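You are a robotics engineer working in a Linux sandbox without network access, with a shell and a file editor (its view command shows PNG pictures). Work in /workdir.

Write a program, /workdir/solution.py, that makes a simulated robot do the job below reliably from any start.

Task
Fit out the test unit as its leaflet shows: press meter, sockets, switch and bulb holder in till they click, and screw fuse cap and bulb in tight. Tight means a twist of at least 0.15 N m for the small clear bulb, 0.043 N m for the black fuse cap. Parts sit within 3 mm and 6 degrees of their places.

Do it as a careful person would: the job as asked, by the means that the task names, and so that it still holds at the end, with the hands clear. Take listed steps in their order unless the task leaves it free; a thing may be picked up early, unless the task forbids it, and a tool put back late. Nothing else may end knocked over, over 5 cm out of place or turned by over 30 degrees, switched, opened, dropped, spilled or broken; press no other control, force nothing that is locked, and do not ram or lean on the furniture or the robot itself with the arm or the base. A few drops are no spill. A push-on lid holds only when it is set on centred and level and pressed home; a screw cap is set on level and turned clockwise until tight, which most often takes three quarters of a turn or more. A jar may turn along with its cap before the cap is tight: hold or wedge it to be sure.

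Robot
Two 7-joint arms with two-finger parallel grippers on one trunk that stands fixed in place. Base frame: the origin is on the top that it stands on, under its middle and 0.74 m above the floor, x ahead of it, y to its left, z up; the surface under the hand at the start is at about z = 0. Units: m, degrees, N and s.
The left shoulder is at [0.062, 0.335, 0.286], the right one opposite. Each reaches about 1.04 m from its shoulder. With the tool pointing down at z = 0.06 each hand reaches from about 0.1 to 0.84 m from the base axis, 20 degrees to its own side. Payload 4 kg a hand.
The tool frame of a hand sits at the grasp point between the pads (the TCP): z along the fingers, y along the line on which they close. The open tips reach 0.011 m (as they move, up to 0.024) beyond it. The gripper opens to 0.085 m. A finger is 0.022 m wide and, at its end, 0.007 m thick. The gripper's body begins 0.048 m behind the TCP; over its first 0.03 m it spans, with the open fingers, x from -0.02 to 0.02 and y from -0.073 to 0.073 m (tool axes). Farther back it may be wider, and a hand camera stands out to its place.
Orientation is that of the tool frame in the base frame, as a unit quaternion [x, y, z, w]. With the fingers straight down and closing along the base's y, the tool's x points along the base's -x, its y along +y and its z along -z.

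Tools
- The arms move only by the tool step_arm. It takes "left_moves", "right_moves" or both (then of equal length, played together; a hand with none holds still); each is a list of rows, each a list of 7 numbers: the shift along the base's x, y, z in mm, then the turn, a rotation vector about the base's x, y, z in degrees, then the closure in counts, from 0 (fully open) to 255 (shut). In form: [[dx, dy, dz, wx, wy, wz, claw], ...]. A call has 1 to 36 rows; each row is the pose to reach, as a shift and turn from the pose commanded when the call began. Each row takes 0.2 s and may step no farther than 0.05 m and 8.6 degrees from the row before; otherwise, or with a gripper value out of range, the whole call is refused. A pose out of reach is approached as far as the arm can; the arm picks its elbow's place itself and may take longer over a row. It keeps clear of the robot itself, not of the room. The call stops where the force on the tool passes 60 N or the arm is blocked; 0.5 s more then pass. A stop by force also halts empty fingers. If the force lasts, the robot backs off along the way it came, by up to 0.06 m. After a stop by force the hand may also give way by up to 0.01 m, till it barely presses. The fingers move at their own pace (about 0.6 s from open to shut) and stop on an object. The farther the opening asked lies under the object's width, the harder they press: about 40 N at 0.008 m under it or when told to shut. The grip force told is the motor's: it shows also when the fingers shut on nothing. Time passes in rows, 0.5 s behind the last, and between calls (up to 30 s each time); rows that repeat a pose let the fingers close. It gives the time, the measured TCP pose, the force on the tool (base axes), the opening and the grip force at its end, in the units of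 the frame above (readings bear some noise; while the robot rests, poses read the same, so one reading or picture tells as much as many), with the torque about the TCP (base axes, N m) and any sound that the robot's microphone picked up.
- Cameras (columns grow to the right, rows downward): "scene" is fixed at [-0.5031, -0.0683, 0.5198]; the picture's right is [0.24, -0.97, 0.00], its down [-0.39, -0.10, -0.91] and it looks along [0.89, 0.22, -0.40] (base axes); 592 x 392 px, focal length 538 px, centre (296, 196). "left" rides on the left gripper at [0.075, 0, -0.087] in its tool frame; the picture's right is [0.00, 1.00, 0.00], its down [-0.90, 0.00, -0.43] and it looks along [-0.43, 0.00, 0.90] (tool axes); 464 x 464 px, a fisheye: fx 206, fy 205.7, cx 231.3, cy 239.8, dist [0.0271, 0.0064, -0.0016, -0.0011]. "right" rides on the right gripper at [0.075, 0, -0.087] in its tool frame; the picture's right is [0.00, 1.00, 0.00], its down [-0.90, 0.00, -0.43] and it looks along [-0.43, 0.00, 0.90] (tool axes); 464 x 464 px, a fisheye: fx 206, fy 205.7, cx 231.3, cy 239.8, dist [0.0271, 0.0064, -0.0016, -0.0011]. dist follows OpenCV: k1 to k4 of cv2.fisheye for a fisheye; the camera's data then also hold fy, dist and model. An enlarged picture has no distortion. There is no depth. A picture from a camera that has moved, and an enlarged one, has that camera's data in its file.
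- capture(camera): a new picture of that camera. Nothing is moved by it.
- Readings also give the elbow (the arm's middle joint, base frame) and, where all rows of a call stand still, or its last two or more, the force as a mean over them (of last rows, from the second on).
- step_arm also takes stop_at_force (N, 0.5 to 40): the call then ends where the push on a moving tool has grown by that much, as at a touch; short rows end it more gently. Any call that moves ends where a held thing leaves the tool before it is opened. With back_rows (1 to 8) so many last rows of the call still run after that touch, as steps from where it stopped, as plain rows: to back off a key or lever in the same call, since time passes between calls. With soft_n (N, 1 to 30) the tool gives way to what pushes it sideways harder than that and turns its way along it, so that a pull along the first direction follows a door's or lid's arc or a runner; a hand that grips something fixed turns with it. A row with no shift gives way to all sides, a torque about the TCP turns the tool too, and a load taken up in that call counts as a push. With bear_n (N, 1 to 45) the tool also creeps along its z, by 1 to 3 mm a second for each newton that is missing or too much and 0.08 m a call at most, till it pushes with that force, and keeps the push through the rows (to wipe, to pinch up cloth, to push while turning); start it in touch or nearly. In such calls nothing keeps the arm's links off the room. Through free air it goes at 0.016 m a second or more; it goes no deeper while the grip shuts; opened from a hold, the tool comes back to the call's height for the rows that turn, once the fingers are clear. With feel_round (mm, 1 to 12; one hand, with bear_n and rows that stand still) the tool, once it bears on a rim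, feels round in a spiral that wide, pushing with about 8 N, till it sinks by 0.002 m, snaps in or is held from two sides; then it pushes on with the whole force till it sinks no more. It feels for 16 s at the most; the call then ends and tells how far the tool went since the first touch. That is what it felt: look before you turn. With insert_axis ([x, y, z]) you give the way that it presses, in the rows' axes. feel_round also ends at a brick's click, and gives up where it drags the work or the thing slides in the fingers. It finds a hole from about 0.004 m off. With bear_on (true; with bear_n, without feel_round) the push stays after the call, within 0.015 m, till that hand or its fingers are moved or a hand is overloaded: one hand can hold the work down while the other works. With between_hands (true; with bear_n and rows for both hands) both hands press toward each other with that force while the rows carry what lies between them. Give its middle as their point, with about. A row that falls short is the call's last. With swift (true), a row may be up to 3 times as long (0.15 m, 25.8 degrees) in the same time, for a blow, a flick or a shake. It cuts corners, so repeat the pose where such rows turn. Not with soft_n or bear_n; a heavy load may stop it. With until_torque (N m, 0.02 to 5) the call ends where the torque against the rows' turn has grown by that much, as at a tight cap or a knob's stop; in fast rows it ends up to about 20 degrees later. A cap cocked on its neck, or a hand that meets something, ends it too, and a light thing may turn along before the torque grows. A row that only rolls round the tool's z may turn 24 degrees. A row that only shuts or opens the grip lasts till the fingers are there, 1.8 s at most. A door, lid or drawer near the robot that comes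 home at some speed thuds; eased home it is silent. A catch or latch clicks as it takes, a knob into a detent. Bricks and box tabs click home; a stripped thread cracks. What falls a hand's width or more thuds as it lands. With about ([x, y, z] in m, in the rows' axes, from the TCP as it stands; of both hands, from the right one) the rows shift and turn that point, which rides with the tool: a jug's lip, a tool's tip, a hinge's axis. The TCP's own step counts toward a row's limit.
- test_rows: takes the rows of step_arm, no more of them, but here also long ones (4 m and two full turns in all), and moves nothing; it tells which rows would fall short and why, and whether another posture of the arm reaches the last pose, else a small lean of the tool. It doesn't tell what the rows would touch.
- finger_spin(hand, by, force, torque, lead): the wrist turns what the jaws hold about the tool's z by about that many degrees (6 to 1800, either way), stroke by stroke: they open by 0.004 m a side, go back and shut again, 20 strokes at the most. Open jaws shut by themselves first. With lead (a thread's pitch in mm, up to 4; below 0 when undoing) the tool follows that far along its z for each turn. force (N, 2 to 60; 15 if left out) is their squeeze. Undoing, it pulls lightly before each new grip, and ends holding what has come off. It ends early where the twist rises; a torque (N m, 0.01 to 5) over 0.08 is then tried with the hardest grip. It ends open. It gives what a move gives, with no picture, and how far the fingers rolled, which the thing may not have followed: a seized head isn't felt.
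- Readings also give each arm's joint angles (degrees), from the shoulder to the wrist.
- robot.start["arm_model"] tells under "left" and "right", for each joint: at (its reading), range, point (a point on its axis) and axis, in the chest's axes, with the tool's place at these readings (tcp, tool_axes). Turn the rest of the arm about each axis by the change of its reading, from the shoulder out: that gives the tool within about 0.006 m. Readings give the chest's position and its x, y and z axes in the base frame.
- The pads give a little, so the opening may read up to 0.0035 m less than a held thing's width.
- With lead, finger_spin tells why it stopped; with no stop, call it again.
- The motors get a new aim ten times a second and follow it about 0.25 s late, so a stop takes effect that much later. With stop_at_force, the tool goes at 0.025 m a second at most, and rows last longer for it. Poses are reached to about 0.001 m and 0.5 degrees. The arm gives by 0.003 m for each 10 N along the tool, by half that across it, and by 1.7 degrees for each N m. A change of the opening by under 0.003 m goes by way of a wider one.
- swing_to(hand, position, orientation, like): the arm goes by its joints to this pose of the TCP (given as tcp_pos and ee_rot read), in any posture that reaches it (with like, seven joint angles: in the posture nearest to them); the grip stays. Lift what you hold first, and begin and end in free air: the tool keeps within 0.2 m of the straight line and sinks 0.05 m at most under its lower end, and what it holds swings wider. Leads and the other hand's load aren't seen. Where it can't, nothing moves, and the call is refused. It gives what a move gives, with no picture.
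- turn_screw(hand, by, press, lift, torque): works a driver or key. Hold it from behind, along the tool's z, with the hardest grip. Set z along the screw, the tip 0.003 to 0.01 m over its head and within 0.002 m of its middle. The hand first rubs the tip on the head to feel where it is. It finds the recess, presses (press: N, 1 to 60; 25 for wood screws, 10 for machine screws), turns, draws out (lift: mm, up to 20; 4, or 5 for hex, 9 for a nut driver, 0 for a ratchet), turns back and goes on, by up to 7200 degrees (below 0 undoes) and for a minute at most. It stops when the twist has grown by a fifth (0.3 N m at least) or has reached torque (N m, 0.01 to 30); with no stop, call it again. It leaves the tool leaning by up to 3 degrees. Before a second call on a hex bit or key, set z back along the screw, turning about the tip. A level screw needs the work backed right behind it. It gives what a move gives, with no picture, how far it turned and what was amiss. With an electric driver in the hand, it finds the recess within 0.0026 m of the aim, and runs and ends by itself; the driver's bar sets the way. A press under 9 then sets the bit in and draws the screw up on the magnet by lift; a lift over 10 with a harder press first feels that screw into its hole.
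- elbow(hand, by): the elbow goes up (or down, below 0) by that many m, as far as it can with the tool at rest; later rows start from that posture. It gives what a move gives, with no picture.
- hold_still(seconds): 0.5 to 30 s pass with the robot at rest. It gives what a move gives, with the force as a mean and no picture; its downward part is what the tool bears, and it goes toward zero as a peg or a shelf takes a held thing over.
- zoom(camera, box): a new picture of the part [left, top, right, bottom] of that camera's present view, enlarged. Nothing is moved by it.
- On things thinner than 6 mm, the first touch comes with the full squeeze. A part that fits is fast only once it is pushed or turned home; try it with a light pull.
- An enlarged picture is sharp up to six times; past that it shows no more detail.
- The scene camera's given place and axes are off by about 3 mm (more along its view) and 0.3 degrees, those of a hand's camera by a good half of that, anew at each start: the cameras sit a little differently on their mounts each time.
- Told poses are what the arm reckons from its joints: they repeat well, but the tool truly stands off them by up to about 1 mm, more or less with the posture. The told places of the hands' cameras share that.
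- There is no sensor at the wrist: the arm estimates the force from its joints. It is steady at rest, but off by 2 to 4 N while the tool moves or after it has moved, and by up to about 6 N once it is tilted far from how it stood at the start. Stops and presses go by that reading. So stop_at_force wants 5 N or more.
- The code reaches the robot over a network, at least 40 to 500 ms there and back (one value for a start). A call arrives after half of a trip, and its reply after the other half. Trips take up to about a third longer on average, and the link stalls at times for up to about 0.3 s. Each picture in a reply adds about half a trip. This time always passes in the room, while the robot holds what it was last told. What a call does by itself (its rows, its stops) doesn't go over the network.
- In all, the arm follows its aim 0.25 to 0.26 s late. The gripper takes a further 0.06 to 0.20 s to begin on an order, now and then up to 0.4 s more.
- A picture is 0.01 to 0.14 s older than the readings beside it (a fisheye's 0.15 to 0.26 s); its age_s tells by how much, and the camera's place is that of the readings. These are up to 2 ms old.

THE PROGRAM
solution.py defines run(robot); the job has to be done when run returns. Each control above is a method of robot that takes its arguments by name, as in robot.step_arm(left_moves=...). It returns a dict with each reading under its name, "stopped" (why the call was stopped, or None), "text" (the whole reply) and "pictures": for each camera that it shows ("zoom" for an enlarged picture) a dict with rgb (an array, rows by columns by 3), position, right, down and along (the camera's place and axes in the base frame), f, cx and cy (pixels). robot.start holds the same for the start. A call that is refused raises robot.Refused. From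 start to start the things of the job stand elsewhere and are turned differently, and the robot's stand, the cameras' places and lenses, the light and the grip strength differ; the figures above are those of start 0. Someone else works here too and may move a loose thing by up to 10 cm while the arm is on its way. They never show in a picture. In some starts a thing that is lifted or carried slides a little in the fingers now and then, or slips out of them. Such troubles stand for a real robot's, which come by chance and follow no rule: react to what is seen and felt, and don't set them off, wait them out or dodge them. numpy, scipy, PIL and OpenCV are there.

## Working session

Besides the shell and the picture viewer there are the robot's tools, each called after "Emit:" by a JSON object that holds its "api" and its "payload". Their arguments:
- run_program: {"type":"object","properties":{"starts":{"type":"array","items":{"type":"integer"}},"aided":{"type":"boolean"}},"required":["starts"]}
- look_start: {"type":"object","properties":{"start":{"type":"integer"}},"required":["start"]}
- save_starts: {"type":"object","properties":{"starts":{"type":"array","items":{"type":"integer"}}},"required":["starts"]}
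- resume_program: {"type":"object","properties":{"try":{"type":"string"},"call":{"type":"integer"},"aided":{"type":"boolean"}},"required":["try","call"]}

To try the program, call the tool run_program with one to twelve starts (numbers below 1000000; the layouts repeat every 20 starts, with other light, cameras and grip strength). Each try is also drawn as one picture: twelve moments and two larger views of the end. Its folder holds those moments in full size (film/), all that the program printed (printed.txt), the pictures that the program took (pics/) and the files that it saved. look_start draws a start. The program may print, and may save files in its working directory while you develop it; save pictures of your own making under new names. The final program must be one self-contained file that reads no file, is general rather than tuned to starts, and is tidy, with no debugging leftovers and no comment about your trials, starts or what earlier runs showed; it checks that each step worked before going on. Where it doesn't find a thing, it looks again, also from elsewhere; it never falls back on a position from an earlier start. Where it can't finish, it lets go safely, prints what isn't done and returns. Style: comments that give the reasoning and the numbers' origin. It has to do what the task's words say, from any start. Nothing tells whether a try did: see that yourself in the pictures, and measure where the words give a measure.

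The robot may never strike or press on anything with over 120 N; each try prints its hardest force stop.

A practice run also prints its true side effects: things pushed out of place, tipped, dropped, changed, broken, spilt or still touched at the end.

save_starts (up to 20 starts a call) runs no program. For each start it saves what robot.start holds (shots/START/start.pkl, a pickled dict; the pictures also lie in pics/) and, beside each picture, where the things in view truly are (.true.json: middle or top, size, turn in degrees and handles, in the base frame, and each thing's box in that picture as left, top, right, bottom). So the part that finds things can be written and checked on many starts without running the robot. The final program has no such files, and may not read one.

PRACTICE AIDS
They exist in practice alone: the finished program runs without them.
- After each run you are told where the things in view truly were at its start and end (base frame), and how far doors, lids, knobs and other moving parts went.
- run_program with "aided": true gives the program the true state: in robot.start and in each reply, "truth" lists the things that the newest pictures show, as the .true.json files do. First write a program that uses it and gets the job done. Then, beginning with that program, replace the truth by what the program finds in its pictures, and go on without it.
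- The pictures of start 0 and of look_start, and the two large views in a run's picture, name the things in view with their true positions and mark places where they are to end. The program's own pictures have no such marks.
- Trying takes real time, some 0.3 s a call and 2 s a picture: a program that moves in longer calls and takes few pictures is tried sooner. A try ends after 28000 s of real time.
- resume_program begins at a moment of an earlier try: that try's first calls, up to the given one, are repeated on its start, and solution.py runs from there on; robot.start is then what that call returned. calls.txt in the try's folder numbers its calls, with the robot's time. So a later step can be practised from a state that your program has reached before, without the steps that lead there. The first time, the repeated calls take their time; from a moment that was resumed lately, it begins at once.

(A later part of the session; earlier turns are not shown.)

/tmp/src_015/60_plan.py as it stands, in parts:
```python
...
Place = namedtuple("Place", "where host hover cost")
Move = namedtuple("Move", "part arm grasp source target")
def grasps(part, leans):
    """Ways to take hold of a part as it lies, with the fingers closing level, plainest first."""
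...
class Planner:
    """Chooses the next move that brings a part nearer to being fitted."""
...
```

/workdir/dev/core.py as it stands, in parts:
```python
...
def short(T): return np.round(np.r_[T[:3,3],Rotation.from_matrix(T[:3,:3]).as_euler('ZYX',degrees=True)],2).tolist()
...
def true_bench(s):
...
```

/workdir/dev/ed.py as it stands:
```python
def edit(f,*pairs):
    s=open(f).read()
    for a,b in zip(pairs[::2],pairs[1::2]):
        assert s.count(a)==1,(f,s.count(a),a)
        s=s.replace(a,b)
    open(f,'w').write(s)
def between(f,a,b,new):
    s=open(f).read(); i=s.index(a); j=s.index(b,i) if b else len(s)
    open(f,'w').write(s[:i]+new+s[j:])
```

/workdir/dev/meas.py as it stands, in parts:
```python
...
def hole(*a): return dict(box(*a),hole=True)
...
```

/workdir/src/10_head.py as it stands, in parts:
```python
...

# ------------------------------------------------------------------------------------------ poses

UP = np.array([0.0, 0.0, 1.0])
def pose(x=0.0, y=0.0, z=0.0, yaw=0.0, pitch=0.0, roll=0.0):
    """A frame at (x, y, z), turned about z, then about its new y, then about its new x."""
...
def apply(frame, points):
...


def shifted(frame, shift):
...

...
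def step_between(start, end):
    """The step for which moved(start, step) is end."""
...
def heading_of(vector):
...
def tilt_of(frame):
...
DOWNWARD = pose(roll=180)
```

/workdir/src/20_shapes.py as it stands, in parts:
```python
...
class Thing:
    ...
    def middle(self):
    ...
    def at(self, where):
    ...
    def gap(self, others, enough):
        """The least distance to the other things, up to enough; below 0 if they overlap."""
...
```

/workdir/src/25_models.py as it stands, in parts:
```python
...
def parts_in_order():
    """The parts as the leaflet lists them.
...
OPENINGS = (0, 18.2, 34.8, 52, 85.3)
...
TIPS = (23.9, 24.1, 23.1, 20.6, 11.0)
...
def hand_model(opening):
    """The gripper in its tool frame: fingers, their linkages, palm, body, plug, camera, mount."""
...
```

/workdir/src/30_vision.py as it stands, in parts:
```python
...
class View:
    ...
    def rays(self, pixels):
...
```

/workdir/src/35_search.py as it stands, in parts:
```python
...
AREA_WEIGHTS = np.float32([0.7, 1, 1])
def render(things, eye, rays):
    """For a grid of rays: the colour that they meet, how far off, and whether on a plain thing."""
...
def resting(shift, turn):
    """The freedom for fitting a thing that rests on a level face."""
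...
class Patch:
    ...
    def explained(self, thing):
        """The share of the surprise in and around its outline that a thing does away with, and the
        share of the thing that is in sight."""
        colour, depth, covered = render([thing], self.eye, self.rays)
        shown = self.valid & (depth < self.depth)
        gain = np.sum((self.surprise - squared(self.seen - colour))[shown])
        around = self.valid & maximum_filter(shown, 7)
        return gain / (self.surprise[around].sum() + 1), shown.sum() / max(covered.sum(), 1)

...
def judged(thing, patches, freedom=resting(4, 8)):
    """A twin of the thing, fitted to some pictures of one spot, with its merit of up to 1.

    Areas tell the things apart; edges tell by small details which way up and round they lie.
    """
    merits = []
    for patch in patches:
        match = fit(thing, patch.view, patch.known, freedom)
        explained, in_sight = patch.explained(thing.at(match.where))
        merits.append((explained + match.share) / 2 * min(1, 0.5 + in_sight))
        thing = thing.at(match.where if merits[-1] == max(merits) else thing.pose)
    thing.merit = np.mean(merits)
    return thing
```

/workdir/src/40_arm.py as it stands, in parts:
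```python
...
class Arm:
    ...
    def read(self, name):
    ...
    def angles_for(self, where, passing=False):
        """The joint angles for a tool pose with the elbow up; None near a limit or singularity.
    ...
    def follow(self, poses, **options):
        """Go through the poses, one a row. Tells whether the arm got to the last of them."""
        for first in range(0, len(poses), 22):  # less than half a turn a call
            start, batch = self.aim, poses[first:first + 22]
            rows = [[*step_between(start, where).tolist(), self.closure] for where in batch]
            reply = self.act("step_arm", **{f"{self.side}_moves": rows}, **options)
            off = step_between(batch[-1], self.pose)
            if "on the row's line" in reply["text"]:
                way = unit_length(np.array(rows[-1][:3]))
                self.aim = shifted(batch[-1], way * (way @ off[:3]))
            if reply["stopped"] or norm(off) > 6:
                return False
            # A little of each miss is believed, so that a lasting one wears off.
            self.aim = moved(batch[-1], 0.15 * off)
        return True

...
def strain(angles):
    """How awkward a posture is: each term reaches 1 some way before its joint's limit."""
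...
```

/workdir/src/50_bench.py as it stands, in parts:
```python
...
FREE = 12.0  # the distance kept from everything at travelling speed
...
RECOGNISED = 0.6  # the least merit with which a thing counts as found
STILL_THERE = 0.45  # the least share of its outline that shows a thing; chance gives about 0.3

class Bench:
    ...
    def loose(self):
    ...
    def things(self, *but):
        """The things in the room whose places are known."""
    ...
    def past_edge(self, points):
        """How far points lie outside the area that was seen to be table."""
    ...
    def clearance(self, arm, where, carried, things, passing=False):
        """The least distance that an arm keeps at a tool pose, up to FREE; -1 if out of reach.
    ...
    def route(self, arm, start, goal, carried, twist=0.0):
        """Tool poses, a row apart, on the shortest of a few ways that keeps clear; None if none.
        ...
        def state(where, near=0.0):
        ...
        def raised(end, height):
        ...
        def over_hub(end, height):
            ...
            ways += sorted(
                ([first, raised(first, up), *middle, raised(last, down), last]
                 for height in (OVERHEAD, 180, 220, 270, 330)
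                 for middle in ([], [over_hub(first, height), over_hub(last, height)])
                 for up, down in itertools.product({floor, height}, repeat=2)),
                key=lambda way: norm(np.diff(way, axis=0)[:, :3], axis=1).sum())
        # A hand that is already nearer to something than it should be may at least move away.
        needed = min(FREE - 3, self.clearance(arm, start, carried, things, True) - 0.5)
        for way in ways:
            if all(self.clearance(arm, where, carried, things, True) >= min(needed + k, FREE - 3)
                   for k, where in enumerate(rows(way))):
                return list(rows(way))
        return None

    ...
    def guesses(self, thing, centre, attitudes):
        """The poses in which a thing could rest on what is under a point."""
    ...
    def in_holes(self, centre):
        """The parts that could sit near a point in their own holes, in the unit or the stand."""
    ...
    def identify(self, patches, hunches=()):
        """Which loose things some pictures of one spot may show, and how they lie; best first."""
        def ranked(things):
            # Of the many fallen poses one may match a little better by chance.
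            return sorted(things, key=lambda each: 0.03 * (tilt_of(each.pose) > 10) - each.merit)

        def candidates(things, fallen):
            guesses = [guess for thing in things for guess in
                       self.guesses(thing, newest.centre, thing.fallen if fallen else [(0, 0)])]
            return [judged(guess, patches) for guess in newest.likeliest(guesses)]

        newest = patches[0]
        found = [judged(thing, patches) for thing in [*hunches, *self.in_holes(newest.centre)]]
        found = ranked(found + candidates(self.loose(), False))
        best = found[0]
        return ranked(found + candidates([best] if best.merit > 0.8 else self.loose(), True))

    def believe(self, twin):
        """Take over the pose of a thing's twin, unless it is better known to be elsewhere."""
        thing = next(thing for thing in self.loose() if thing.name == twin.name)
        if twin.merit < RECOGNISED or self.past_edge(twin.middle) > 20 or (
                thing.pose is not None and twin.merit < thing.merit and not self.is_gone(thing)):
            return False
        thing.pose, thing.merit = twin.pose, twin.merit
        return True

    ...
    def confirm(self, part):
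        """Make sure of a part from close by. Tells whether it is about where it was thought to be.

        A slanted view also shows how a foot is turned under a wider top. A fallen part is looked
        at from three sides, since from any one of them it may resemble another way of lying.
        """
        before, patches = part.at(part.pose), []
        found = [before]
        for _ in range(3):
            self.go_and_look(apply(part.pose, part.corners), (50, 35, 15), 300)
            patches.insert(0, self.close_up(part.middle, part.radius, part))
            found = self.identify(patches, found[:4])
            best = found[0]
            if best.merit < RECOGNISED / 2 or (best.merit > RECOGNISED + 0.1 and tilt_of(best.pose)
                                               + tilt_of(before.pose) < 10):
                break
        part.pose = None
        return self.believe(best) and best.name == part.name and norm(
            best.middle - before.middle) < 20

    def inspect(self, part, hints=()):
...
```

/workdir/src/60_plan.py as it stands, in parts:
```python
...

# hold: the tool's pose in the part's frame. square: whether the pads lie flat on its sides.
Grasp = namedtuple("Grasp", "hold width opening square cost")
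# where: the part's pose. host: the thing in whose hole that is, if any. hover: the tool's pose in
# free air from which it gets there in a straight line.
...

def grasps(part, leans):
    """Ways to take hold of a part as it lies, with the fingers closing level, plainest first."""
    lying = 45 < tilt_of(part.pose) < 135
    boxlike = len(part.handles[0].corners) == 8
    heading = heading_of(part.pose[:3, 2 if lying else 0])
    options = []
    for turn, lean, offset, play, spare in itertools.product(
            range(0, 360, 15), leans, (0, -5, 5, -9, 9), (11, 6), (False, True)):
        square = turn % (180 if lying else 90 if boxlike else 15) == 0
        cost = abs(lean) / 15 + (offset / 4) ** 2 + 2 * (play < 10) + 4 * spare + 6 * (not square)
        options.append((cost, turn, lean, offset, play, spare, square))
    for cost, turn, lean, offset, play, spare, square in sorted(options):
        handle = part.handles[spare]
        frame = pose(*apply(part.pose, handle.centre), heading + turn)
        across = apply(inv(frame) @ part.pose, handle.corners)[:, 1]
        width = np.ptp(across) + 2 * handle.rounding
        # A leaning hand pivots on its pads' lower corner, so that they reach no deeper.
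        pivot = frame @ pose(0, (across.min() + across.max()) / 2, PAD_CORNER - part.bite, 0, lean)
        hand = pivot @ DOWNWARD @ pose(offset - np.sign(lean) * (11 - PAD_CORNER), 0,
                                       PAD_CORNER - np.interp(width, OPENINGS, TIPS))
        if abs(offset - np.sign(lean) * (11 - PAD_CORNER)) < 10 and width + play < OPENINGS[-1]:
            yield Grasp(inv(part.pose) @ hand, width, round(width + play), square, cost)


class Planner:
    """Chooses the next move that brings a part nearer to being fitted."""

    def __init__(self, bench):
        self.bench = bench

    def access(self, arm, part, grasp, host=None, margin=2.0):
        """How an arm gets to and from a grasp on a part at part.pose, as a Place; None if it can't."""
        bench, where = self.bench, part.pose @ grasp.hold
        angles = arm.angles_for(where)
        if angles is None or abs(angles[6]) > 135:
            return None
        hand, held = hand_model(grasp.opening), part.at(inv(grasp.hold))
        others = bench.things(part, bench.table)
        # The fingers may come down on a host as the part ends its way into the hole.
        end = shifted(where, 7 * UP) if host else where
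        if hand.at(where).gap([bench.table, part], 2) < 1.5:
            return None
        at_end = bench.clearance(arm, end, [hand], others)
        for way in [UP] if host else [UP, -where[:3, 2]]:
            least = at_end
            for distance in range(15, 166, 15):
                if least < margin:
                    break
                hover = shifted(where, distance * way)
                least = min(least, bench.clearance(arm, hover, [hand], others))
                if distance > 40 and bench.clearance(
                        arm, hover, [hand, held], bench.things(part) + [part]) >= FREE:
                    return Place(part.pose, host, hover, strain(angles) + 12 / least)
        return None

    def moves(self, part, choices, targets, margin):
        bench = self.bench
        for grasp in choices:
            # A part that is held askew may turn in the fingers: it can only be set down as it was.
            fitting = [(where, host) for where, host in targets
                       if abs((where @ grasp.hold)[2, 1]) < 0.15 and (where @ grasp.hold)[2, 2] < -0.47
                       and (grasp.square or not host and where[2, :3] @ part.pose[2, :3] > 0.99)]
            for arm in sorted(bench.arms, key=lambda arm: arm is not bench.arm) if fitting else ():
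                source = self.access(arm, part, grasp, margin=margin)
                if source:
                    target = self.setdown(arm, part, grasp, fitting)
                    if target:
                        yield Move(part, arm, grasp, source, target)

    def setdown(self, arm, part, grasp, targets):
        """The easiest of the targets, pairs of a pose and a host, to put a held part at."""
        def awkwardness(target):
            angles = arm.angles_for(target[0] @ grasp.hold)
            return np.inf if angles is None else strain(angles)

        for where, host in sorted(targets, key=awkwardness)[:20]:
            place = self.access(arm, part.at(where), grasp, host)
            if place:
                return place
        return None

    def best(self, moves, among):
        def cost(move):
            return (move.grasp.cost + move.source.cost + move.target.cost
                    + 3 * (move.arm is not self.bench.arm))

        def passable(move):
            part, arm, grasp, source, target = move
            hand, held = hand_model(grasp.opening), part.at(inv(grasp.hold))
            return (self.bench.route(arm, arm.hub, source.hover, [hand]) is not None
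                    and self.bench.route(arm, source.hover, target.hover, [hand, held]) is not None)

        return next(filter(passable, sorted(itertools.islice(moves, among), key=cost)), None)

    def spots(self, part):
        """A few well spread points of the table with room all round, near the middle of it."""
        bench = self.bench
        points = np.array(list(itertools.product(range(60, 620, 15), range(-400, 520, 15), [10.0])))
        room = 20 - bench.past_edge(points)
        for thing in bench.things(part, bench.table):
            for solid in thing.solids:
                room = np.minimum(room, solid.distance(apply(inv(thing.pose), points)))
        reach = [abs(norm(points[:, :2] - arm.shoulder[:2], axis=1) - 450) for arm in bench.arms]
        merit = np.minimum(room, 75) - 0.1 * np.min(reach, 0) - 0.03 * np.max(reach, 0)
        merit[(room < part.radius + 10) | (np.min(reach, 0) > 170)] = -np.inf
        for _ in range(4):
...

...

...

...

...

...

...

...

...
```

```bash
cd /workdir && python - <<'E'
exec(open('dev/ed.py').read())
edit('src/35_search.py','''    thing.merit = np.mean(merits)
''','''    thing.merit = np.mean(sorted(merits)[-2:])  # from some side it may be half hidden
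''')
between('src/50_bench.py','        newest = patches[0]','    def believe','''        newest = patches[0]
        found = [judged(thing, patches) for thing in [*hunches, *self.in_holes(newest.centre)]]
        found = ranked(found + candidates(self.loose(), False))
        found = ranked(found + candidates(found[:1] if found[0].merit > 0.8 else self.loose(), True))
        if len(patches) > 1 and found[0].merit < CERTAIN:
            # It may lean on something. It takes more than one picture to tell how.
            for thing in found[:4]:
                for patch in 3 * patches:
                    thing = judged(thing, [patch], [3, 3, 3, 12, 12, 12])
                found.append(judged(thing, patches))
        return ranked(found)

''')
edit('src/50_bench.py','''            if best.merit < RECOGNISED / 2 or (best.merit > RECOGNISED + 0.1 and tilt_of(best.pose)
                                               + tilt_of(before.pose) < 10):
                break
        part.pose = None
        return self.believe(best) and best.name == part.name and norm(
            best.middle - before.middle) < 20
''','''            enough = len(patches) > 1 or tilt_of(best.pose) + tilt_of(before.pose) < 10
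            if best.merit < RECOGNISED / 2 or best.merit > CERTAIN and enough:
                break
        part.pose = None
        self.believe(best)
        return part.pose is not None and norm(part.middle - before.middle) < 20
''','at from three sides, since from any one of them it may resemble another way of lying.','at from several sides, since from one of them it may resemble another way of lying.',
'''STILL_THERE = 0.45''','''CERTAIN = 0.7  # a merit that the wrong thing, or a wrong way of lying, hardly reaches
STILL_THERE = 0.45''')
between('src/60_plan.py','def grasps','class Planner','''def grasps(part, most=14, leans=range(-60, 61, 10)):
    """Ways to take hold of a part as it lies, plainest first, up to some cost.

    The hand may be turned, lean in the plane of its pads, roll round what is round, hold with the
    pads' side or only their tips, and open less widely.
    """
    lying = 20 < tilt_of(part.pose) < 160
    boxlike = len(part.handles[0].corners) == 8
    heading = heading_of(part.pose[:3, 2 if lying else 0])
    rolls = (0, -15, 15, -30, 30) if lying and not boxlike else (0,)
    options = []
    for style in itertools.product(range(0, 360, 15), leans, rolls, (0, -4, 4, -8, 8),
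                                   (False, True), (11, 6), (False, True)):
        turn, lean, roll, offset, shallow, play, spare = style
        square = turn % (180 if lying else 90 if boxlike else 15) == 0
        cost = (abs(lean) / 15 + abs(roll) / 10 + (offset / 3.5) ** 2 + 2 * shallow
                + 2 * (play < 10) + 4 * spare + 6 * (not square))
        if cost < most:
            options.append((cost, square, style))
    for cost, square, (turn, lean, roll, offset, shallow, play, spare) in sorted(options):
        handle = part.handles[spare]
        frame = pose(*apply(part.pose, handle.centre), heading + turn, 0, roll)
        across = apply(inv(frame) @ part.pose, handle.corners)[:, 1]
        width = np.ptp(across) + 2 * handle.rounding
        depth = part.bite / (3 if shallow else 1) - np.interp(width, OPENINGS, TIPS)
        hand = (frame @ pose(0, (across.min() + across.max()) / 2, pitch=lean) @ DOWNWARD
                @ pose(offset, 0, depth))
        if width + play < OPENINGS[-1]:
            yield Grasp(inv(part.pose) @ hand, width, round(width + play), square, shallow, cost)


''')
edit('src/60_plan.py','''square: whether the pads lie flat on its sides.
Grasp = namedtuple("Grasp", "hold width opening square cost")''','''square: whether the pads lie flat on its sides.
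# shallow: whether only their tips do.
Grasp = namedtuple("Grasp", "hold width opening square shallow cost")''')
between('src/60_plan.py','class Planner',None,'''class Planner:
    """Chooses the next move that brings a part nearer to being fitted."""

    def __init__(self, bench):
        self.bench, self.failed = bench, []

    def access(self, arm, part, grasp, host=None, margin=2.0):
        """How an arm gets to and from a grasp on a part, as a Place; None if it can't."""
        bench, where = self.bench, part.pose @ grasp.hold
        angles = arm.angles_for(where)
        if angles is None or abs(angles[6]) > 135:
            return None
        hand, held = hand_model(grasp.opening), part.at(inv(grasp.hold))
        others = bench.things(part, bench.table)
        # The fingers may come down on a host as the part ends its way into the hole.
        end = shifted(where, 7 * UP) if host else where
        if (hand.at(end).gap(others, margin) < margin
                or hand.at(where).gap([bench.table, part], 1.5) < 1.5):
            return None
        at_end = bench.clearance(arm, end, [hand], others)
        for way in [UP] if host else [UP, -where[:3, 2]]:
            least = at_end
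            for distance in range(15, 166, 15):
                if least < margin:
                    break
                hover = shifted(where, distance * way)
                least = min(least, bench.clearance(arm, hover, [hand], others))
                if hand.at(hover).gap([part], 1.5) < 1.5:
                    break
                if distance > 40 and bench.clearance(
                        arm, hover, [hand, held], bench.things(part) + [part]) >= FREE:
                    return Place(part.pose, host, hover, strain(angles) + 12 / least)
        return None

    def moves(self, part, choices, targets, margin):
        bench = self.bench
        verticals = np.reshape([where[2, :3] for where, _ in targets], (-1, 3))
        # A part that is held askew may turn in the fingers: it can only be set down as it was.
        alike = (verticals @ part.pose[2, :3] > 0.99) & np.equal([h for _, h in targets], None)
        for grasp in choices:
            # At the target, the hand is to roll by 33 degrees at most and to lean by 62.
            _, rolled, pointing = (verticals @ grasp.hold[:3, :3]).T
            fitting = (abs(rolled) < 0.55) & (pointing < -0.47) & (alike | grasp.square)
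            for arm in bench.arms if fitting.any() else ():
                source = self.access(arm, part, grasp, margin=margin)
                target = source and self.place(arm, part, grasp, itertools.compress(targets, fitting))
                if target:
                    yield Move(part, arm, grasp, source, target)

    def place(self, arm, part, grasp, targets):
        """The easiest of the targets, pairs of a pose and a host, to put a held part at."""
        def awkwardness(target):
            angles = arm.angles_for(target[0] @ grasp.hold)
            return np.inf if angles is None else strain(angles)

        return first(self.access(arm, part.at(where), grasp, host)
                     for where, host in sorted(targets, key=awkwardness)[:20])

    def best(self, moves, among):
        def cost(move):
            # What has gone wrong is tried in another way next time, if there is one.
            repeated = sum(norm(step_between(other.source.hover, move.source.hover)) < 25
                           for other in self.failed if other.arm is move.arm)
            return (move.grasp.cost + move.source.cost + move.target.cost + 2 * repeated
                    + 3 * (move.arm is not self.bench.arm))

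        def passable(move):
            part, arm, grasp, source, target = move
            hand, held = hand_model(grasp.opening), part.at(inv(grasp.hold))
            return (self.bench.route(arm, arm.hub, source.hover, [hand]) is not None
                    and self.bench.route(arm, source.hover, target.hover, [hand, held]) is not None)

        return first(filter(passable, sorted(itertools.islice(moves, among), key=cost)))

    def spots(self, part):
        """A few well spread points of the table with room all round, near the middle of it."""
        bench = self.bench
        points = np.array(list(itertools.product(range(60, 620, 15), range(-400, 520, 15), [10.0])))
        room = -bench.past_edge(points)
        for thing in bench.things(part, bench.table):
            for solid in thing.solids:
                room = np.minimum(room, solid.distance(apply(inv(thing.pose), points)))
        reach = [abs(norm(points[:, :2] - arm.shoulder[:2], axis=1) - 450) for arm in bench.arms]
        merit = np.minimum(room, 90) - 0.1 * np.min(reach, 0) - 0.03 * np.max(reach, 0)
        merit[(room < part.radius + 10) | (np.min(reach, 0) > 170)] = -np.inf
        for _ in range(4):
            if np.isfinite(merit.max()):
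                spot = points[merit.argmax()]
                merit[norm(points - spot, axis=1) < 70] = -np.inf
                yield spot

    def on_table(self, part, attitudes, level=0.0):
        return [(part.resting(pose(*spot, yaw) @ shifted(attitude, -attitude[:3, 3])
                              @ pose(*-part.centre), level), None)
                for spot in self.spots(part) for attitude in attitudes for yaw in range(0, 360, 30)]

    def upright_places(self, part):
        """Lists of targets at which a part can wait upright, the safer list first."""
        stand = self.bench.stand
        if part.nest is not None and stand.pose is not None:
            yield [(stand.pose @ part.nest @ pose(yaw=yaw), stand) for yaw in range(0, 360, 15)]
        yield self.on_table(part, [np.eye(4)])

    def direct(self, part):
        """The best move straight to the part's seat, with the hand along the part's axis."""
        if tilt_of(part.pose) > 10:
            return None
        unit = self.bench.unit
        targets = [(unit.pose @ part.perch @ pose(yaw=yaw), unit)
                   for yaw in range(0, 360, part.repeat)]
        # What is screwed in must be held on the axis about which the hand turns.
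        choices = [grasp for grasp in grasps(part, 4, [0])
                   if not grasp.shallow and (not part.thread or norm(grasp.hold[:2, 3]) < 2)]
        return self.best(self.moves(part, choices, targets, 2.5), 24)

    def aside(self, part, targets):
        """The best move to one of some targets, by any grasp, with a wide margin if possible."""
        return first(self.best(self.moves(part, grasps(part, most), targets, margin), 8)
                     for most, margin in ((8, 5), (14, 1.5)) if targets)

    def can_be_raised(self, part):
        """Whether a hand can lean far enough toward the top of a part that lies on its side."""
        return any(self.access(arm, part, grasp, margin=8) for grasp in grasps(part, 5.5, (-50, 50))
                   if grasp.hold[2, 2] < 0 and grasp.shallow for arm in self.bench.arms)

    def shift(self, part):
        """A move that stands a part up in a free place, or else makes that easier next time."""
        def target_lists():
            if tilt_of(part.pose) < 135:
                yield from self.upright_places(part)
                lying = self.on_table(part, [part.pose])
            else:
                # A quarter turn brings a pad's corner below the part, which sinks the last bit.
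                lying = self.on_table(part, [
                    pose(pitch=tilt) @ pose(yaw=spin + half)
                    for tilt, spin in part.fallen for half in (0, 180) if tilt < 135], 5.0)
            if tilt_of(part.pose) > 20:
                yield [(where, host) for where, host in lying if self.can_be_raised(part.at(where))]
                yield self.on_table(part, [part.pose])

        return first(self.aside(part, targets) for targets in target_lists())

    def next_move(self, part):
        """A move of the part, or else of a neighbour that hems it in; None if there is neither."""
        gaps = {other: part.gap([other], 60) for other in self.bench.parts
                if other is not part and not other.fitted and other.pose is not None}
        neighbours = [other for other in sorted(gaps, key=gaps.get) if gaps[other] < 60]
        return self.direct(part) or first(self.shift(each) for each in [part, *neighbours])


''')
edit('src/10_head.py','''# ------------------------------------------------------------------------------------------ poses
''','''def first(results):
    """The first of the results that isn't None; later ones aren't worked out."""
    return next((result for result in results if result is not None), None)


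# ------------------------------------------------------------------------------------------ poses
''')
E
grep -n "first" src/*.py | grep -v '"""\|#' | cut -c1-150
cat > dev/t_plan.py <<'E'
# planner alone: how many moves from any way of lying to the seat
exec(open('/workdir/dev/core.py').read())
def bench(s):
    b=true_bench(s); b.bare=apply(b.unit.pose,[[-600,-380,0],[600,-380,0],[600,400,0],[-600,400,0]])[:,:2]
    if s==5: p=b.parts[6]; p.pose=p.resting(pose(372,-32,0,-21.6,77))
    return b
def solve(b,p):
    pl=Planner(b); out=[]; t0=time.process_time()
    for _ in range(6):
        m=pl.next_move(p)
        if not m: out.append('STUCK'); break
        g=m.grasp; out.append('%s%s%s(%.1f,%.0f,%.0f)'%('' if m.part is p else m.part.name+':',m.arm.side[0],m.target.host.name[0].upper() if m.target.host else round(tilt_of(m.target.where)),g.cost,m.source.cost,m.target.cost)); b.arm=m.arm
        m.part.pose=m.target.where if m.target.host else m.part.resting(m.target.where)
        if m.target.host is b.unit: break
    else: out.append('LOOP')
    return ' '.join(out)+' %.0fs'%(time.process_time()-t0)
def seat(b,p): p.pose=b.unit.pose@p.seat; p.fitted=True
if sys.argv[1]=='starts':
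    for s in map(int,sys.argv[2:]):
        b=bench(s); o=[]
        for p in b.parts:
            r=solve(b,p); seat(b,p)
            if r.count(' ')>1 or 'STUCK' in r: o.append(p.name+' '+r)
        print(s,o,flush=True)
else:
    for seed in map(int,sys.argv[2:]):
      rng=np.random.default_rng(seed)
      for i in (0,1,3,4,5,6):
        for tilt,spin in parts_in_order()[i].fallen[:3]:
            s=rng.integers(20); b=bench(s); p=b.parts[i]
            for q in b.parts[:i]: seat(b,q)
            c0=p.middle
            while 1:
                c=c0+(b.unit.middle-c0)*rng.uniform()+rng.normal(0,30,3); G=list(b.guesses(p,c,[(tilt,spin)])); p.pose=pose(*c)@pose(yaw=rng.uniform(0,360))@pose(*-c)@G[0].pose
                if p.gap(b.things(p,b.table),5)>-.5: break
            print(seed,s,p.name,tilt,spin,p.middle.round(),'gap%.0f'%p.gap(b.things(p,b.table),50),solve(b,p),flush=True)
E
export OMP_NUM_THREADS=1 OPENBLAS_NUM_THREADS=1; (timeout 500 python dev/t_plan.py starts $(seq 0 19) > /tmp/a.txt 2>&1 & timeout 500 python dev/t_plan.py fall 1 2 > /tmp/b.txt 2>&1; wait); cat /tmp/a.txt | grep -v "\[\]"; cat /tmp/b.txt
```

```text
src/10_head.py:7:the hands off them. A part that can't go straight from where it lies to its place is first set
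src/10_head.py:33:def first(results):
src/25_models.py:69:    bite: how far the fingers' tips go past the middle of its first solid.
src/25_models.py:71:    spare: the solid to hold it by where the first is out of reach; by default the whole part.
src/30_vision.py:117:        middle of the thing's first solid.
src/35_search.py:12:    first, depth = reach.argmin(0), reach.min(0)
src/35_search.py:16:    return (colours[first] - shade) * AREA_WEIGHTS, depth, plain[first] & np.isfinite(depth)
src/35_search.py:71:        first, last = np.clip([cells.min(0) - 5, cells.max(0) + 6], 0, 2 * self.half)
src/35_search.py:73:                                    self.rays[first[0]:last[0] + 1, first[1]:last[1] + 1])
src/35_search.py:87:        return share[best], shifted(thing.pose, np.r_[(best - first)[::-1] * self.cell, 0])
src/40_arm.py:95:            start, batch = self.aim, poses[first:first + 22]
src/50_bench.py:95:        first, last, things = state(start, -twist), state(goal), self.things()
src/50_bench.py:100:                ([first, raised(first, up), *middle, raised(last, down), last]
src/50_bench.py:102:                 for middle in ([], [over_hub(first, height), over_hub(last, height)])
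src/60_plan.py:98:        return first(self.access(arm, part.at(where), grasp, host)
src/60_plan.py:115:        return first(filter(passable, sorted(itertools.islice(moves, among), key=cost)))
src/60_plan.py:160:        return first(self.best(self.moves(part, grasps(part, most), targets, margin), 8)
src/60_plan.py:183:        return first(self.aside(part, targets) for targets in target_lists())
src/60_plan.py:190:        return self.direct(part) or first(self.shift(each) for each in [part, *neighbours])
0 ['bulb holder r0(1.3,1,2) lU(0.0,1,1) 2s']
3 ['switch r0(1.3,2,1) lU(0.0,1,2) 1s', 'bulb holder r0(1.3,2,1) lU(0.0,1,1) 2s']
5 ['switch r0(7.3,6,1) rU(0.0,1,1) 2s', 'bulb r77(7.5,4,2) rS(2.8,3,1) rU(0.0,1,1) 13s']
6 ['switch l0(6.0,2,1) lU(0.0,1,2) 1s']
7 ['switch l0(2.0,2,1) lU(0.0,1,2) 1s']
8 ['white socket r0(0.7,1,1) rU(0.0,1,1) 1s']
9 ['bulb lS(0.7,1,1) lU(0.0,1,1) 2s']
10 ['switch l0(0.7,1,1) lU(0.0,1,2) 1s', 'bulb rS(0.7,1,2) lU(0.0,1,1) 3s']
12 ['switch r0(0.7,1,1) rU(1.3,2,2) 2s', 'fuse cap lS(0.7,2,2) lU(0.0,4,2) 1s']
14 ['switch l0(7.3,2,1) lU(0.0,1,2) 2s', 'bulb holder r0(0.7,2,2) rU(0.0,1,1) 5s']
15 ['switch l0(0.7,2,1) lU(0.0,1,2) 1s']
19 ['switch l0(1.3,1,1) lU(0.0,1,2) 1s', 'fuse cap lS(1.3,1,3) lU(0.0,4,2) 2s', 'bulb lS(0.7,2,1) lU(0.0,1,1) 2s']
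1 9 meter 79 0 [340.  70.  82.] gap0 r0(2.0,1,2) lU(0.0,1,2) 1s
1 10 meter 79 90 [308. 157.  76.] gap-0 r0(2.0,2,2) lU(0.0,1,2) 2s
1 16 meter 180 0 [452. 232.  14.] gap32 r180(0.7,1,1) r180(0.7,1,1) r180(0.7,1,1) r180(0.7,1,1) r180(0.7,1,1) r180(0.7,1,1) LOOP 32s
1 10 black socket 79 0 [387. 154.  16.] gap4 r79(5.3,3,2) l0(3.3,3,4) lU(0.0,1,2) 4s
1 17 black socket 79 90 [409. 153.  18.] gap45 r0(1.3,1,3) lU(0.0,1,1) 1s
1 9 black socket 180 0 [521. 244.  14.] gap2 r180(0.7,1,1) r79(4.0,1,4) l0(3.3,1,4) lU(0.0,1,1) 7s
1 6 switch 79 0 [284. 188.   9.] gap1 r79(11.3,2,2) l0(3.3,4,4) lU(0.0,1,2) 6s
1 9 switch 79 90 [297. 245.  12.] gap33 r0(6.0,3,2) lU(0.0,1,2) 1s
1 17 switch 180 0 [295.  -6.  68.] gap0 r79(8.6,5,4) l79(0.0,2,1) r0(2.7,2,1) rU(0.0,1,1) 10s
1 0 fuse cap 90 0 [ 241. -129.    9.] gap-0 l90(6.0,4,1) rS(4.7,2,4) rU(0.0,5,1) 10s
1 15 fuse cap 180 0 [251. -52.  16.] gap3 l180(7.9,2,1) r90(6.6,1,1) l90(0.0,1,1) l90(0.0,1,1) l90(0.0,1,1) l90(0.0,1,1) LOOP 35s
1 16 bulb holder 94 0 [308. 133.  86.] gap0 r0(4.6,2,2) lU(0.0,1,1) 1s
1 17 bulb holder 94 45 [308.  27.  86.] gap-0 r0(4.0,2,3) lU(0.0,1,1) 1s
1 3 bulb holder 180 0 [219. 202.  18.] gap2 STUCK 13s
1 11 bulb 77 0 [263. -28.  19.] gap12 rS(2.8,3,1) rU(0.0,1,1) 2s
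2 16 meter 79 0 [483. 250.  26.] gap50 r0(2.0,3,2) lU(0.0,1,2) 3s
2 5 meter 79 90 [343. 112.  76.] gap0 r79(0.7,1,1) r0(3.3,1,4) rU(0.0,1,1) 6s
2 11 meter 180 0 [356.  82.  70.] gap0 l79(7.3,1,3) r0(3.3,1,4) rU(0.0,3,1) 5s
2 10 black socket 79 0 [299. 102.  81.] gap-0 r0(2.0,1,2) lU(0.0,1,2) 1s
2 10 black socket 79 90 [309. 132.  83.] gap0 r0(2.0,2,2) lU(0.0,1,2) 1s
2 13 black socket 180 0 [525. 227.  14.] gap33 r79(11.9,7,3) l0(3.3,1,4) lU(0.0,1,1) 4s
2 5 switch 79 0 [483.  47.   9.] gap2 r79(10.7,3,2) r0(3.3,3,4) rU(0.0,1,1) 5s
2 2 switch 79 90 [384. 173.  68.] gap0 r0(2.0,4,2) lU(0.0,1,2) 1s
2 7 switch 180 0 [112.  -4.  12.] gap43 r180(1.3,1,2) r79(8.0,3,5) l0(3.3,1,4) lU(0.0,1,2) 7s
2 3 fuse cap 90 0 [232. -28.  35.] gap0 r0(7.2,9,6) lU(0.0,1,2) 7s
2 8 fuse cap 180 0 [408.  54.  16.] gap21 r180(0.0,1,1) l90(6.6,2,6) r0(11.4,4,1) rU(0.0,2,1) 19s
2 18 bulb holder 94 0 [338. 165.  77.] gap0 r0(6.2,2,3) lU(0.0,1,1) 1s
2 12 bulb holder 94 45 [258. 206.  21.] gap22 r94(0.0,1,1) r0(3.3,1,2) lU(0.0,1,1) 5s
2 16 bulb holder 180 0 [226. 163.  18.] gap18 r94(4.7,2,2) l0(4.2,4,1) lU(0.0,1,1) 6s
2 17 bulb 77 0 [277.  28.  75.] gap-0 rS(3.3,3,1) lS(0.7,1,1) lS(0.7,1,1) lS(0.7,1,1) lS(0.7,1,1) lS(0.7,1,1) LOOP 7s
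```

```bash
cd /workdir && python - <<'E'
exec(open('dev/ed.py').read())
edit('src/60_plan.py','''                # A quarter turn brings a pad's corner below the part, which sinks the last bit.
                lying = self.on_table(part, [
                    pose(pitch=tilt) @ pose(yaw=spin + half)
                    for tilt, spin in part.fallen for half in (0, 180) if tilt < 135], 5.0)
''','''                # Tipped by 70 degrees, a part that stood on its head sinks onto its side. It is
                # let go just above the table, since a pad's corner comes lower than the part.
                lying = self.on_table(part, [pose(pitch=110) @ pose(yaw=spin)
                                             for spin in range(0, 360, 90)], 3.0)
''','''            return (self.bench.route(arm, arm.hub, source.hover, [hand]) is not None
                    and self.bench.route(arm, source.hover, target.hover, [hand, held]) is not None)
''','''            return (self.bench.route(arm, arm.hub, source.hover, [hand]) is not None
                    and self.bench.route(arm, source.hover, target.hover, [hand, held]) is not None
                    and (target.host is self.bench.unit or tilt_of(target.where) > 10
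                         or self.direct(part.at(target.where))))
''','def first(' if 0 else "        return first(self.access(","        return first(self.access(")
edit('src/35_search.py','first, depth = reach.argmin(0)','nearest, depth = reach.argmin(0)','(colours[first] - shade) * AREA_WEIGHTS, depth, plain[first]','(colours[nearest] - shade) * AREA_WEIGHTS, depth, plain[nearest]',
'first, last = np.clip','low, high = np.clip','''render([thing], self.eye,
                                    self.rays[first[0]:last[0] + 1, first[1]:last[1] + 1])''','''render([thing], self.eye, self.rays[low[0]:high[0], low[1]:high[1]])''','(best - first)','(best - low)','cells.max(0) + 6], 0, 2 * self.half)','cells.max(0) + 7], 0, 2 * self.half + 1)')
edit('src/40_arm.py','for first in range(0, len(poses), 22):','for done in range(0, len(poses), 22):','poses[first:first + 22]','poses[done:done + 22]')
s=open('src/50_bench.py').read()
for a,b in (('first, last, things =','begin, end, things ='),('[first, raised(first, up), *middle, raised(last, down), last]','[begin, raised(begin, up), *middle, raised(end, down), end]'),('over_hub(first, height), over_hub(last, height)','over_hub(begin, height), over_hub(end, height)')): s=s.replace(a,b)
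open('src/50_bench.py','w').write(s)
E
cat > /tmp/d1.py <<'E'
import sys; sys.argv=['x','starts']
exec(open('/workdir/dev/t_plan.py').read())
b=bench(15); p=b.parts[4]
for q in b.parts[:4]: seat(b,q)
pl=Planner(b); T=pl.on_table(p,[pose(pitch=90)])
print([s.round() for s in pl.spots(p)], b.stand.middle)
for w,_ in T[:12]:
    p.pose=w; o=[]
    for targets in pl.upright_places(p):
        M=list(itertools.islice(pl.moves(p,grasps(p,8),targets,5),8))
        o.append([(m.arm.side[0],round(m.grasp.cost,1),round(180-tilt_of(m.source.hover)),int(b.route(m.arm,m.arm.hub,m.source.hover,[hand_model(28)]) is not None),int(b.route(m.arm,m.source.hover,m.target.hover,[hand_model(28)]) is not None)) for m in M[:3]])
    print(round(heading_of(w[:3,2])),pl.can_be_raised(p),o)
E
export OMP_NUM_THREADS=1 OPENBLAS_NUM_THREADS=1; python /tmp/d1.py
```

```text
[array([480., 185.,  10.]), array([510., 260.,  10.]), array([510., 335.,  10.]), array([495., 410.,  10.])] [ 175.   -136.     13.22]
0 False [[], []]
30 True [[], []]
60 True [[], []]
90 True [[], []]
120 True [[], []]
150 True [[('r', 4.6, 50, 1, 1), ('r', 4.7, 40, 1, 1), ('r', 5.3, 50, 1, 1)], [('r', 2.0, 30, 1, 1), ('r', 3.3, 30, 1, 1), ('r', 4.0, 40, 1, 1)]]
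180 False [[('r', 4.7, 40, 1, 1), ('r', 6.0, 40, 1, 1), ('r', 6.0, 40, 1, 1)], [('r', 4.0, 40, 1, 1), ('r', 4.7, 40, 1, 1), ('r', 6.0, 40, 1, 1)]]
-150 False [[], []]
-120 False [[], []]
-90 False [[], [('r', 2.0, 30, 1, 1), ('r', 3.3, 30, 1, 1), ('r', 4.0, 30, 1, 1)]]
-60 False [[], []]
-30 False [[], [('r', 7.3, 30, 1, 1)]]
```

```bash
cd /workdir && cat >> /tmp/d1.py <<'E'
p.pose=T[2][0]; arm=b.arms[1]; U=pl.on_table(p,[np.eye(4)])
for g in grasps(p,5.5,(-50,50,-30,30)):
  for arm in b.arms:
    if g.hold[2,2]<0 and g.shallow and pl.access(arm,p,g,margin=5):
        print(arm.side,g.cost,short(g.hold@DOWNWARD))
        for w,_ in U[:12]:
            q=arm.angles_for(w@g.hold); H=hand_model(28).at(w@g.hold)
            if q is not None: print('   ',q.round(),[(t.name,round(H.gap([t],5))) for t in b.things(p) if H.gap([t],5)<5],b.clearance(arm,w@g.hold,[hand_model(28)],b.things(p,b.table)))
E
sed -i 's/^for w,_ in T\[:12\]:/for w,_ in T[:0]:/' /tmp/d1.py; export OMP_NUM_THREADS=1 OPENBLAS_NUM_THREADS=1; python /tmp/d1.py
```

```text
[array([480., 185.,  10.]), array([510., 260.,  10.]), array([510., 335.,  10.]), array([495., 410.,  10.])] [ 175.   -136.     13.22]
left 4.0 [-19.56, 0.0, 38.59, -0.0, -60.0, -0.0]
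    [-59.  58.   0. 126.  93.  60. 175.] [('unit', -3), ('meter', -2)] -2.607724893602736
    [ -55.   61.    0.   98.   57.   70. -160.] [('unit', -2), ('meter', 5)] -2.18763025162869
    [ -46.   70.    0.   69.   37.   92. -153.] [('unit', 4), ('leaflet', 2)] -66.46748295887659
    [ -0.  78.   0.  47. -27. 109. 154.] [] 12.0
    [ 10.  67.   0.  77. -41.  86. 153.] [] 12.0
    [ 19.  60.   0. 105. -64.  66. 165.] [] 12.0
    [  21.   59.    0.  133. -106.   63. -166.] [] 12.0
left 5.3061224489795915 [-21.56, 0.0, 35.13, -0.0, -60.0, -0.0]
    [-60.  59.   0. 126.  93.  60. 175.] [('unit', -5), ('meter', -6), ('black socket', 4)] -5.027729651356552
    [ -55.   62.    0.   97.   56.   70. -160.] [('unit', -4), ('meter', 2)] -3.959976153350908
    [ -46.   71.    0.   68.   37.   92. -153.] [('unit', 2), ('leaflet', -1)] -0.7180345973602447
    [ -0.  79.   0.  46. -27. 109. 154.] [] 12.0
    [ 11.  68.   0.  76. -41.  86. 153.] [] 12.0
    [ 19.  60.   0. 105. -64.  66. 165.] [] 12.0
    [  21.   60.    0.  133. -106.   63. -166.] [] 12.0
left 5.3061224489795915 [-17.56, 0.0, 42.06, -0.0, -60.0, -0.0]
    [-59.  58.   0. 126.  93.  60. 176.] [('unit', -12), ('meter', -9)] -12.300580536760776
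    [ -55.   61.    0.   98.   57.   70. -160.] [('unit', -10)] -10.387271525908787
    [ -46.   70.    0.   69.   37.   92. -153.] [] -63.67923681254827
    [ -0.  77.   0.  48. -27. 109. 154.] [] 12.0
    [ 10.  67.   0.  77. -41.  86. 153.] [] 12.0
    [ 19.  59.   0. 106. -64.  66. 164.] [] 12.0
    [  20.   59.    0.  133. -106.   63. -167.] [] 12.0
left 5.333333333333334 [-14.52, 0.0, 44.6, 0.0, -40.0, -0.0]
    [ -47.   43.    0.  126.   91.   39. -164.] [] 12.0
    [ -46.   49.    0.  105.   51.   53. -148.] [] 12.0
    [ -40.   56.    0.   84.   31.   72. -149.] [] -4.575269408057352
    [ -32.   63.    0.   65.   18.   88. -158.] [] -38.74683878178678
    [ -23.   67.    0.   55.    5.   98. -174.] [] -6.949492198795838
    [-13.  67.   0.  56.  -8.  96. 169.] [] 12.0
    [ -4.  61.   0.  70. -21.  84. 155.] [] 12.0
    [  4.  54.   0.  89. -35.  67. 147.] [] 12.0
    [  9.  47.   0. 111. -59.  48. 150.] [] 12.0
    [   7.   43.    0.  132. -106.   38.  172.] [] 12.0
```

```bash
cd /workdir && python - <<'E'
exec(open('dev/ed.py').read())
between('src/60_plan.py','    def can_be_raised','    def shift','''    def can_be_raised(self, part, target_lists):
        """Whether a part that lies on its side is easily stood up at any of some targets."""
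        choices = list(grasps(part, 5.5, (-50, -40, 40, 50)))
        return any(first(self.moves(part, choices, targets, 8)) for targets in target_lists)

''')
edit('src/60_plan.py','''            if tilt_of(part.pose) < 135:
                yield from self.upright_places(part)
''','''            upright = list(self.upright_places(part))
            if tilt_of(part.pose) < 135:
                yield from upright
''','''[(where, host) for where, host in lying if self.can_be_raised(part.at(where))]''','''[each for each in lying if self.can_be_raised(part.at(each[0]), upright)]''',
'for spin in range(0, 360, 90)], 3.0)','for spin in range(0, min(part.repeat, 180), 90)], 3.0)')
E
export OMP_NUM_THREADS=1 OPENBLAS_NUM_THREADS=1; (timeout 550 python dev/t_plan.py fall 1 3 5 > /tmp/a.txt 2>&1 & timeout 550 python dev/t_plan.py fall 2 4 6 > /tmp/b.txt 2>&1; wait); cat /tmp/a.txt /tmp/b.txt | wc -l; cat /tmp/a.txt /tmp/b.txt | grep -E " 180 0|LOOP|STUCK|fuse|Error|\) .*\) .*\) .*\)"
```

```text
17
2 11 meter 180 0 [356.  82.  70.] gap0 r110(2.6,3,1) r110(0.0,2,1) l0(4.6,2,7) rU(0.0,2,1) 40s
2 13 black socket 180 0 [525. 227.  14.] gap33 r110(1.3,3,2) l110(0.0,2,1) r0(3.3,2,3) lU(0.0,1,1) 39s
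2 7 switch 180 0 [112.  -4.  12.] gap43 l110(9.3,7,3) l110(0.0,2,1) r0(4.6,2,3) lU(0.0,1,2) 49s
2 3 fuse cap 90 0 [232. -28.  35.] gap0 r0(7.2,9,6) lU(0.0,1,2) 8s
2 8 fuse cap 180 0 [408.  54.  16.] gap21 r110(8.0,2,6) l0(4.6,1,4) lU(0.0,1,2) 12s
2 16 bulb holder 180 0 [226. 163.  18.] gap18 r180(0.0,1,1) l110(2.0,2,2) l110(0.0,2,1) r0(3.3,2,3) lU(0.0,1,1) 48s
```

```bash
cd /workdir && python - <<'E'
exec(open('dev/ed.py').read())
between('src/60_plan.py','    def can_be_raised','    def next_move','''    def can_be_raised(self, part, target_lists):
        """Whether a part that lies on its side is easily stood up at any of some targets."""
        choices = [grasp for grasp in grasps(part, 5.5, (-50, -40, 40, 50)) if grasp.shallow]
        return any(first(self.moves(part, choices, targets, 8)) for targets in target_lists)

    def shift(self, part):
        """A move that stands a part up in a free place, or else makes that easier next time."""
        def target_lists():
            as_it_is = self.on_table(part, [part.pose])
            if tilt_of(part.pose) > 135:
                # Tipped by 70 degrees, a part that stood on its head sinks onto its side. It is
                # let go just above the table, since a pad's corner comes lower than the part.
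                sides = [pose(pitch=110) @ pose(yaw=spin) for spin in (0, 90, 180, 270)]
                yield self.on_table(part, sides, 3.0)
            else:
                upright = list(self.upright_places(part))
                yield from upright
                if tilt_of(part.pose) < 10:
                    return
                handy = (each for each in as_it_is if self.can_be_raised(part.at(each[0]), upright))
                yield list(itertools.islice(handy, 6))
            yield as_it_is

        return first(self.aside(part, targets) for targets in target_lists())

''')
edit('dev/t_plan.py','''m.part.resting(m.target.where)
''','''m.part.resting(m.target.where)
        if 105<tilt_of(m.part.pose)<115: W=m.part.pose; F=pose(*m.part.middle,heading_of(W[:3,2])); m.part.pose=m.part.resting(F@pose(pitch=m.part.fallen[0][0]-110)@inv(F)@W)
''')
E
export OMP_NUM_THREADS=1 OPENBLAS_NUM_THREADS=1; (timeout 400 python dev/t_plan.py fall 1 3 5 > /tmp/a.txt 2>&1 & timeout 400 python dev/t_plan.py fall 2 4 6 > /tmp/b.txt 2>&1; wait); wc -l /tmp/a.txt /tmp/b.txt; cat /tmp/a.txt /tmp/b.txt | grep -E " 180 0|LOOP|STUCK|fuse|Error|\) .*\) .*\) .*\)"
```

```text
   1 /tmp/a.txt
  16 /tmp/b.txt
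  17 total
2 11 meter 180 0 [356.  82.  70.] gap0 r110(2.6,3,1) r79(0.0,2,1) l0(2.0,2,2) lU(0.0,1,1) 30s
2 13 black socket 180 0 [525. 227.  14.] gap33 r110(1.3,1,3) l79(0.0,1,1) l0(3.3,1,4) lU(0.0,1,1) 5s
2 7 switch 180 0 [112.  -4.  12.] gap43 r110(1.3,1,2) l0(3.3,1,4) lU(0.0,1,2) 3s
2 3 fuse cap 90 0 [232. -28.  35.] gap0 r0(7.2,9,6) lU(0.0,1,2) 8s
2 8 fuse cap 180 0 [408.  54.  16.] gap21 r110(4.6,3,1) l0(11.4,1,4) lU(0.0,1,2) 11s
2 16 bulb holder 180 0 [226. 163.  18.] gap18 r110(2.0,2,2) l94(0.0,1,1) r0(2.7,3,1) rU(0.0,1,1) 9s
```

```bash
cd /workdir && cat /tmp/a.txt; tail -2 /tmp/b.txt; export OMP_NUM_THREADS=1 OPENBLAS_NUM_THREADS=1; timeout -s INT 40 python dev/t_plan.py fall 1 2>&1 | grep -E "File" | tail -8 | cut -c1-120
```

```text
1 9 meter 79 0 [340.  70.  82.] gap0 r0(2.0,1,2) lU(0.0,1,2) 1s
2 17 bulb 77 0 [277.  28.  75.] gap-0 r0(3.3,3,1) rU(0.0,1,1) 8s
4 14 meter 79 0 [238.  72.  82.] gap-0 r0(1.3,1,3) lU(0.0,1,2) 1s
  File "/workdir/src/10_head.py", line 35, in <genexpr>
  File "/workdir/src/60_plan.py", line 113, in passable
  File "/workdir/src/50_bench.py", line 108, in route
  File "/workdir/src/50_bench.py", line 108, in <genexpr>
  File "/workdir/src/50_bench.py", line 64, in clearance
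  File "/workdir/src/40_arm.py", line 59, in links
  File "/workdir/src/40_arm.py", line 54, in frames
  File "/workdir/src/10_head.py", line 45, in pose
```

```bash
cd /workdir && python - <<'E'
exec(open('dev/ed.py').read())
edit('src/50_bench.py','state(goal), self.things()','state(goal), self.things(*carried)',
'''        for way in ways:
''','''        for way in {np.array(way).tobytes(): way for way in ways}.values():
''')
E
export OMP_NUM_THREADS=1 OPENBLAS_NUM_THREADS=1; (timeout 450 python dev/t_plan.py fall 1 3 5 > /tmp/a.txt 2>&1 & timeout 450 python dev/t_plan.py fall 4 6 7 > /tmp/b.txt 2>&1; wait); wc -l /tmp/a.txt /tmp/b.txt; cat /tmp/a.txt /tmp/b.txt | grep -E "LOOP|STUCK|fuse|Error|\) .*\) .*\) .*\) .*\)| [2-9][0-9]s"
```

```text
  45 /tmp/a.txt
  45 /tmp/b.txt
  90 total
1 16 meter 180 0 [452. 232.  14.] gap32 r110(1.3,1,2) r79(1.3,2,2) r79(0.7,2,1) r79(0.7,1,1) r79(0.7,1,1) r79(0.7,1,1) LOOP 24s
1 0 fuse cap 90 0 [ 241. -129.    9.] gap-0 l90(6.0,4,1) rS(4.7,2,4) rU(0.0,5,1) 12s
1 15 fuse cap 180 0 [251. -52.  16.] gap3 l110(4.0,6,4) l0(11.4,4,1) lU(0.0,1,2) 13s
1 3 bulb holder 180 0 [219. 202.  18.] gap2 STUCK 15s
3 9 fuse cap 90 0 [278.  62.  65.] gap0 r0(4.0,5,3) lU(0.0,1,2) 7s
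3 5 fuse cap 180 0 [295.  16.  73.] gap0 r110(5.3,2,1) r90(0.7,2,1) lS(5.3,1,5) lU(0.0,5,1) 14s
5 18 fuse cap 90 0 [258. 208.  65.] gap0 r0(6.8,3,4) lU(0.0,1,2) 11s
5 3 fuse cap 180 0 [288. 199.  72.] gap-0 r110(6.7,2,4) l90(0.0,1,2) r0(2.0,2,5) lU(0.0,1,2) 19s
4 7 fuse cap 90 0 [195. 111.  65.] gap-0 r0(5.5,5,3) lU(0.0,1,2) 7s
4 12 fuse cap 180 0 [306.  92.  72.] gap0 r110(7.3,2,2) l90(0.0,1,1) rS(4.7,3,4) rU(0.0,5,1) 16s
6 16 fuse cap 90 0 [298.  95.  65.] gap0 r90(9.5,6,2) r0(4.0,1,3) lU(0.0,1,2) 18s
6 6 fuse cap 180 0 [337. 105.  72.] gap0 r110(8.0,2,1) l90(0.0,1,1) rS(4.7,3,4) rU(0.0,5,1) 17s
7 16 fuse cap 90 0 [317.  69.  65.] gap0 r0(7.9,4,3) lU(0.0,1,2) 7s
7 1 fuse cap 180 0 [332. -39.  16.] gap19 r110(5.3,8,1) r0(7.3,2,4) rU(0.0,1,1) 17s
7 0 bulb holder 94 0 [231. 267.  21.] gap36 r94(2.2,2,2) l94(0.0,2,1) r0(3.3,3,2) lU(0.0,1,1) 47s
```

```bash
cd /workdir && cat > /tmp/d1.py <<'E'
import sys; sys.argv=['x','starts']
exec(open('/workdir/dev/t_plan.py').read())
b=bench(3); p=b.parts[5]
for q in b.parts[:5]: seat(b,q)
p.pose=p.resting(pose(219,202,0,0,180)); pl=Planner(b); print([s.round() for s in pl.spots(p)])
for g in list(grasps(p,1,[0]))[:24]:
    H=hand_model(g.opening).at(p.pose@g.hold); print(round(heading_of(H.pose[:3,1])),[(t.name,round(H.gap([t],5),1)) for t in b.things() if H.gap([t],5)<5],[bool(pl.access(a,p,g)) for a in b.arms],end='; ') if H.gap([b.unit],5)>-1 else 0
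print()
b=bench(16); p=b.parts[0]; pl=Planner(b); p.pose=p.resting(pose(452,232,0,0,79)); print([s.round() for s in pl.spots(p)])
U=list(pl.upright_places(p))
for spin in (0,90,180,270):
    T=pl.on_table(p,[pose(pitch=79)@pose(yaw=spin)]); print(''.join('%d'%pl.can_be_raised(p.at(w),U) for w,_ in T))
print(''.join('%d'%bool(pl.direct(p.at(w))) for w,_ in U[0]))
E
export OMP_NUM_THREADS=1 OPENBLAS_NUM_THREADS=1; python /tmp/d1.py
```

```text
[array([  60., -130.,   10.]), array([510., 305.,  10.]), array([510., 380.,  10.]), array([ 135., -160.,   10.])]
-135 [('unit', np.float64(3.7)), ('bulb holder', np.float64(4.0)), ('table', np.float64(4.9))] [True, False]; 45 [('unit', np.float64(3.7)), ('bulb holder', np.float64(4.0)), ('table', np.float64(4.9))] [True, False]; 
[array([495., 245.,  10.]), array([495., 395.,  10.]), array([480., 485.,  10.]), array([  90., -175.,   10.])]
000110110100001111011100000111011101110000100000
000110100100001111011100001111011101100000100000
000110110100001111011100000111011101110000100000
000110100100001111011100001111011101100000100000
111111111111111111111111111111111111000000000000
```

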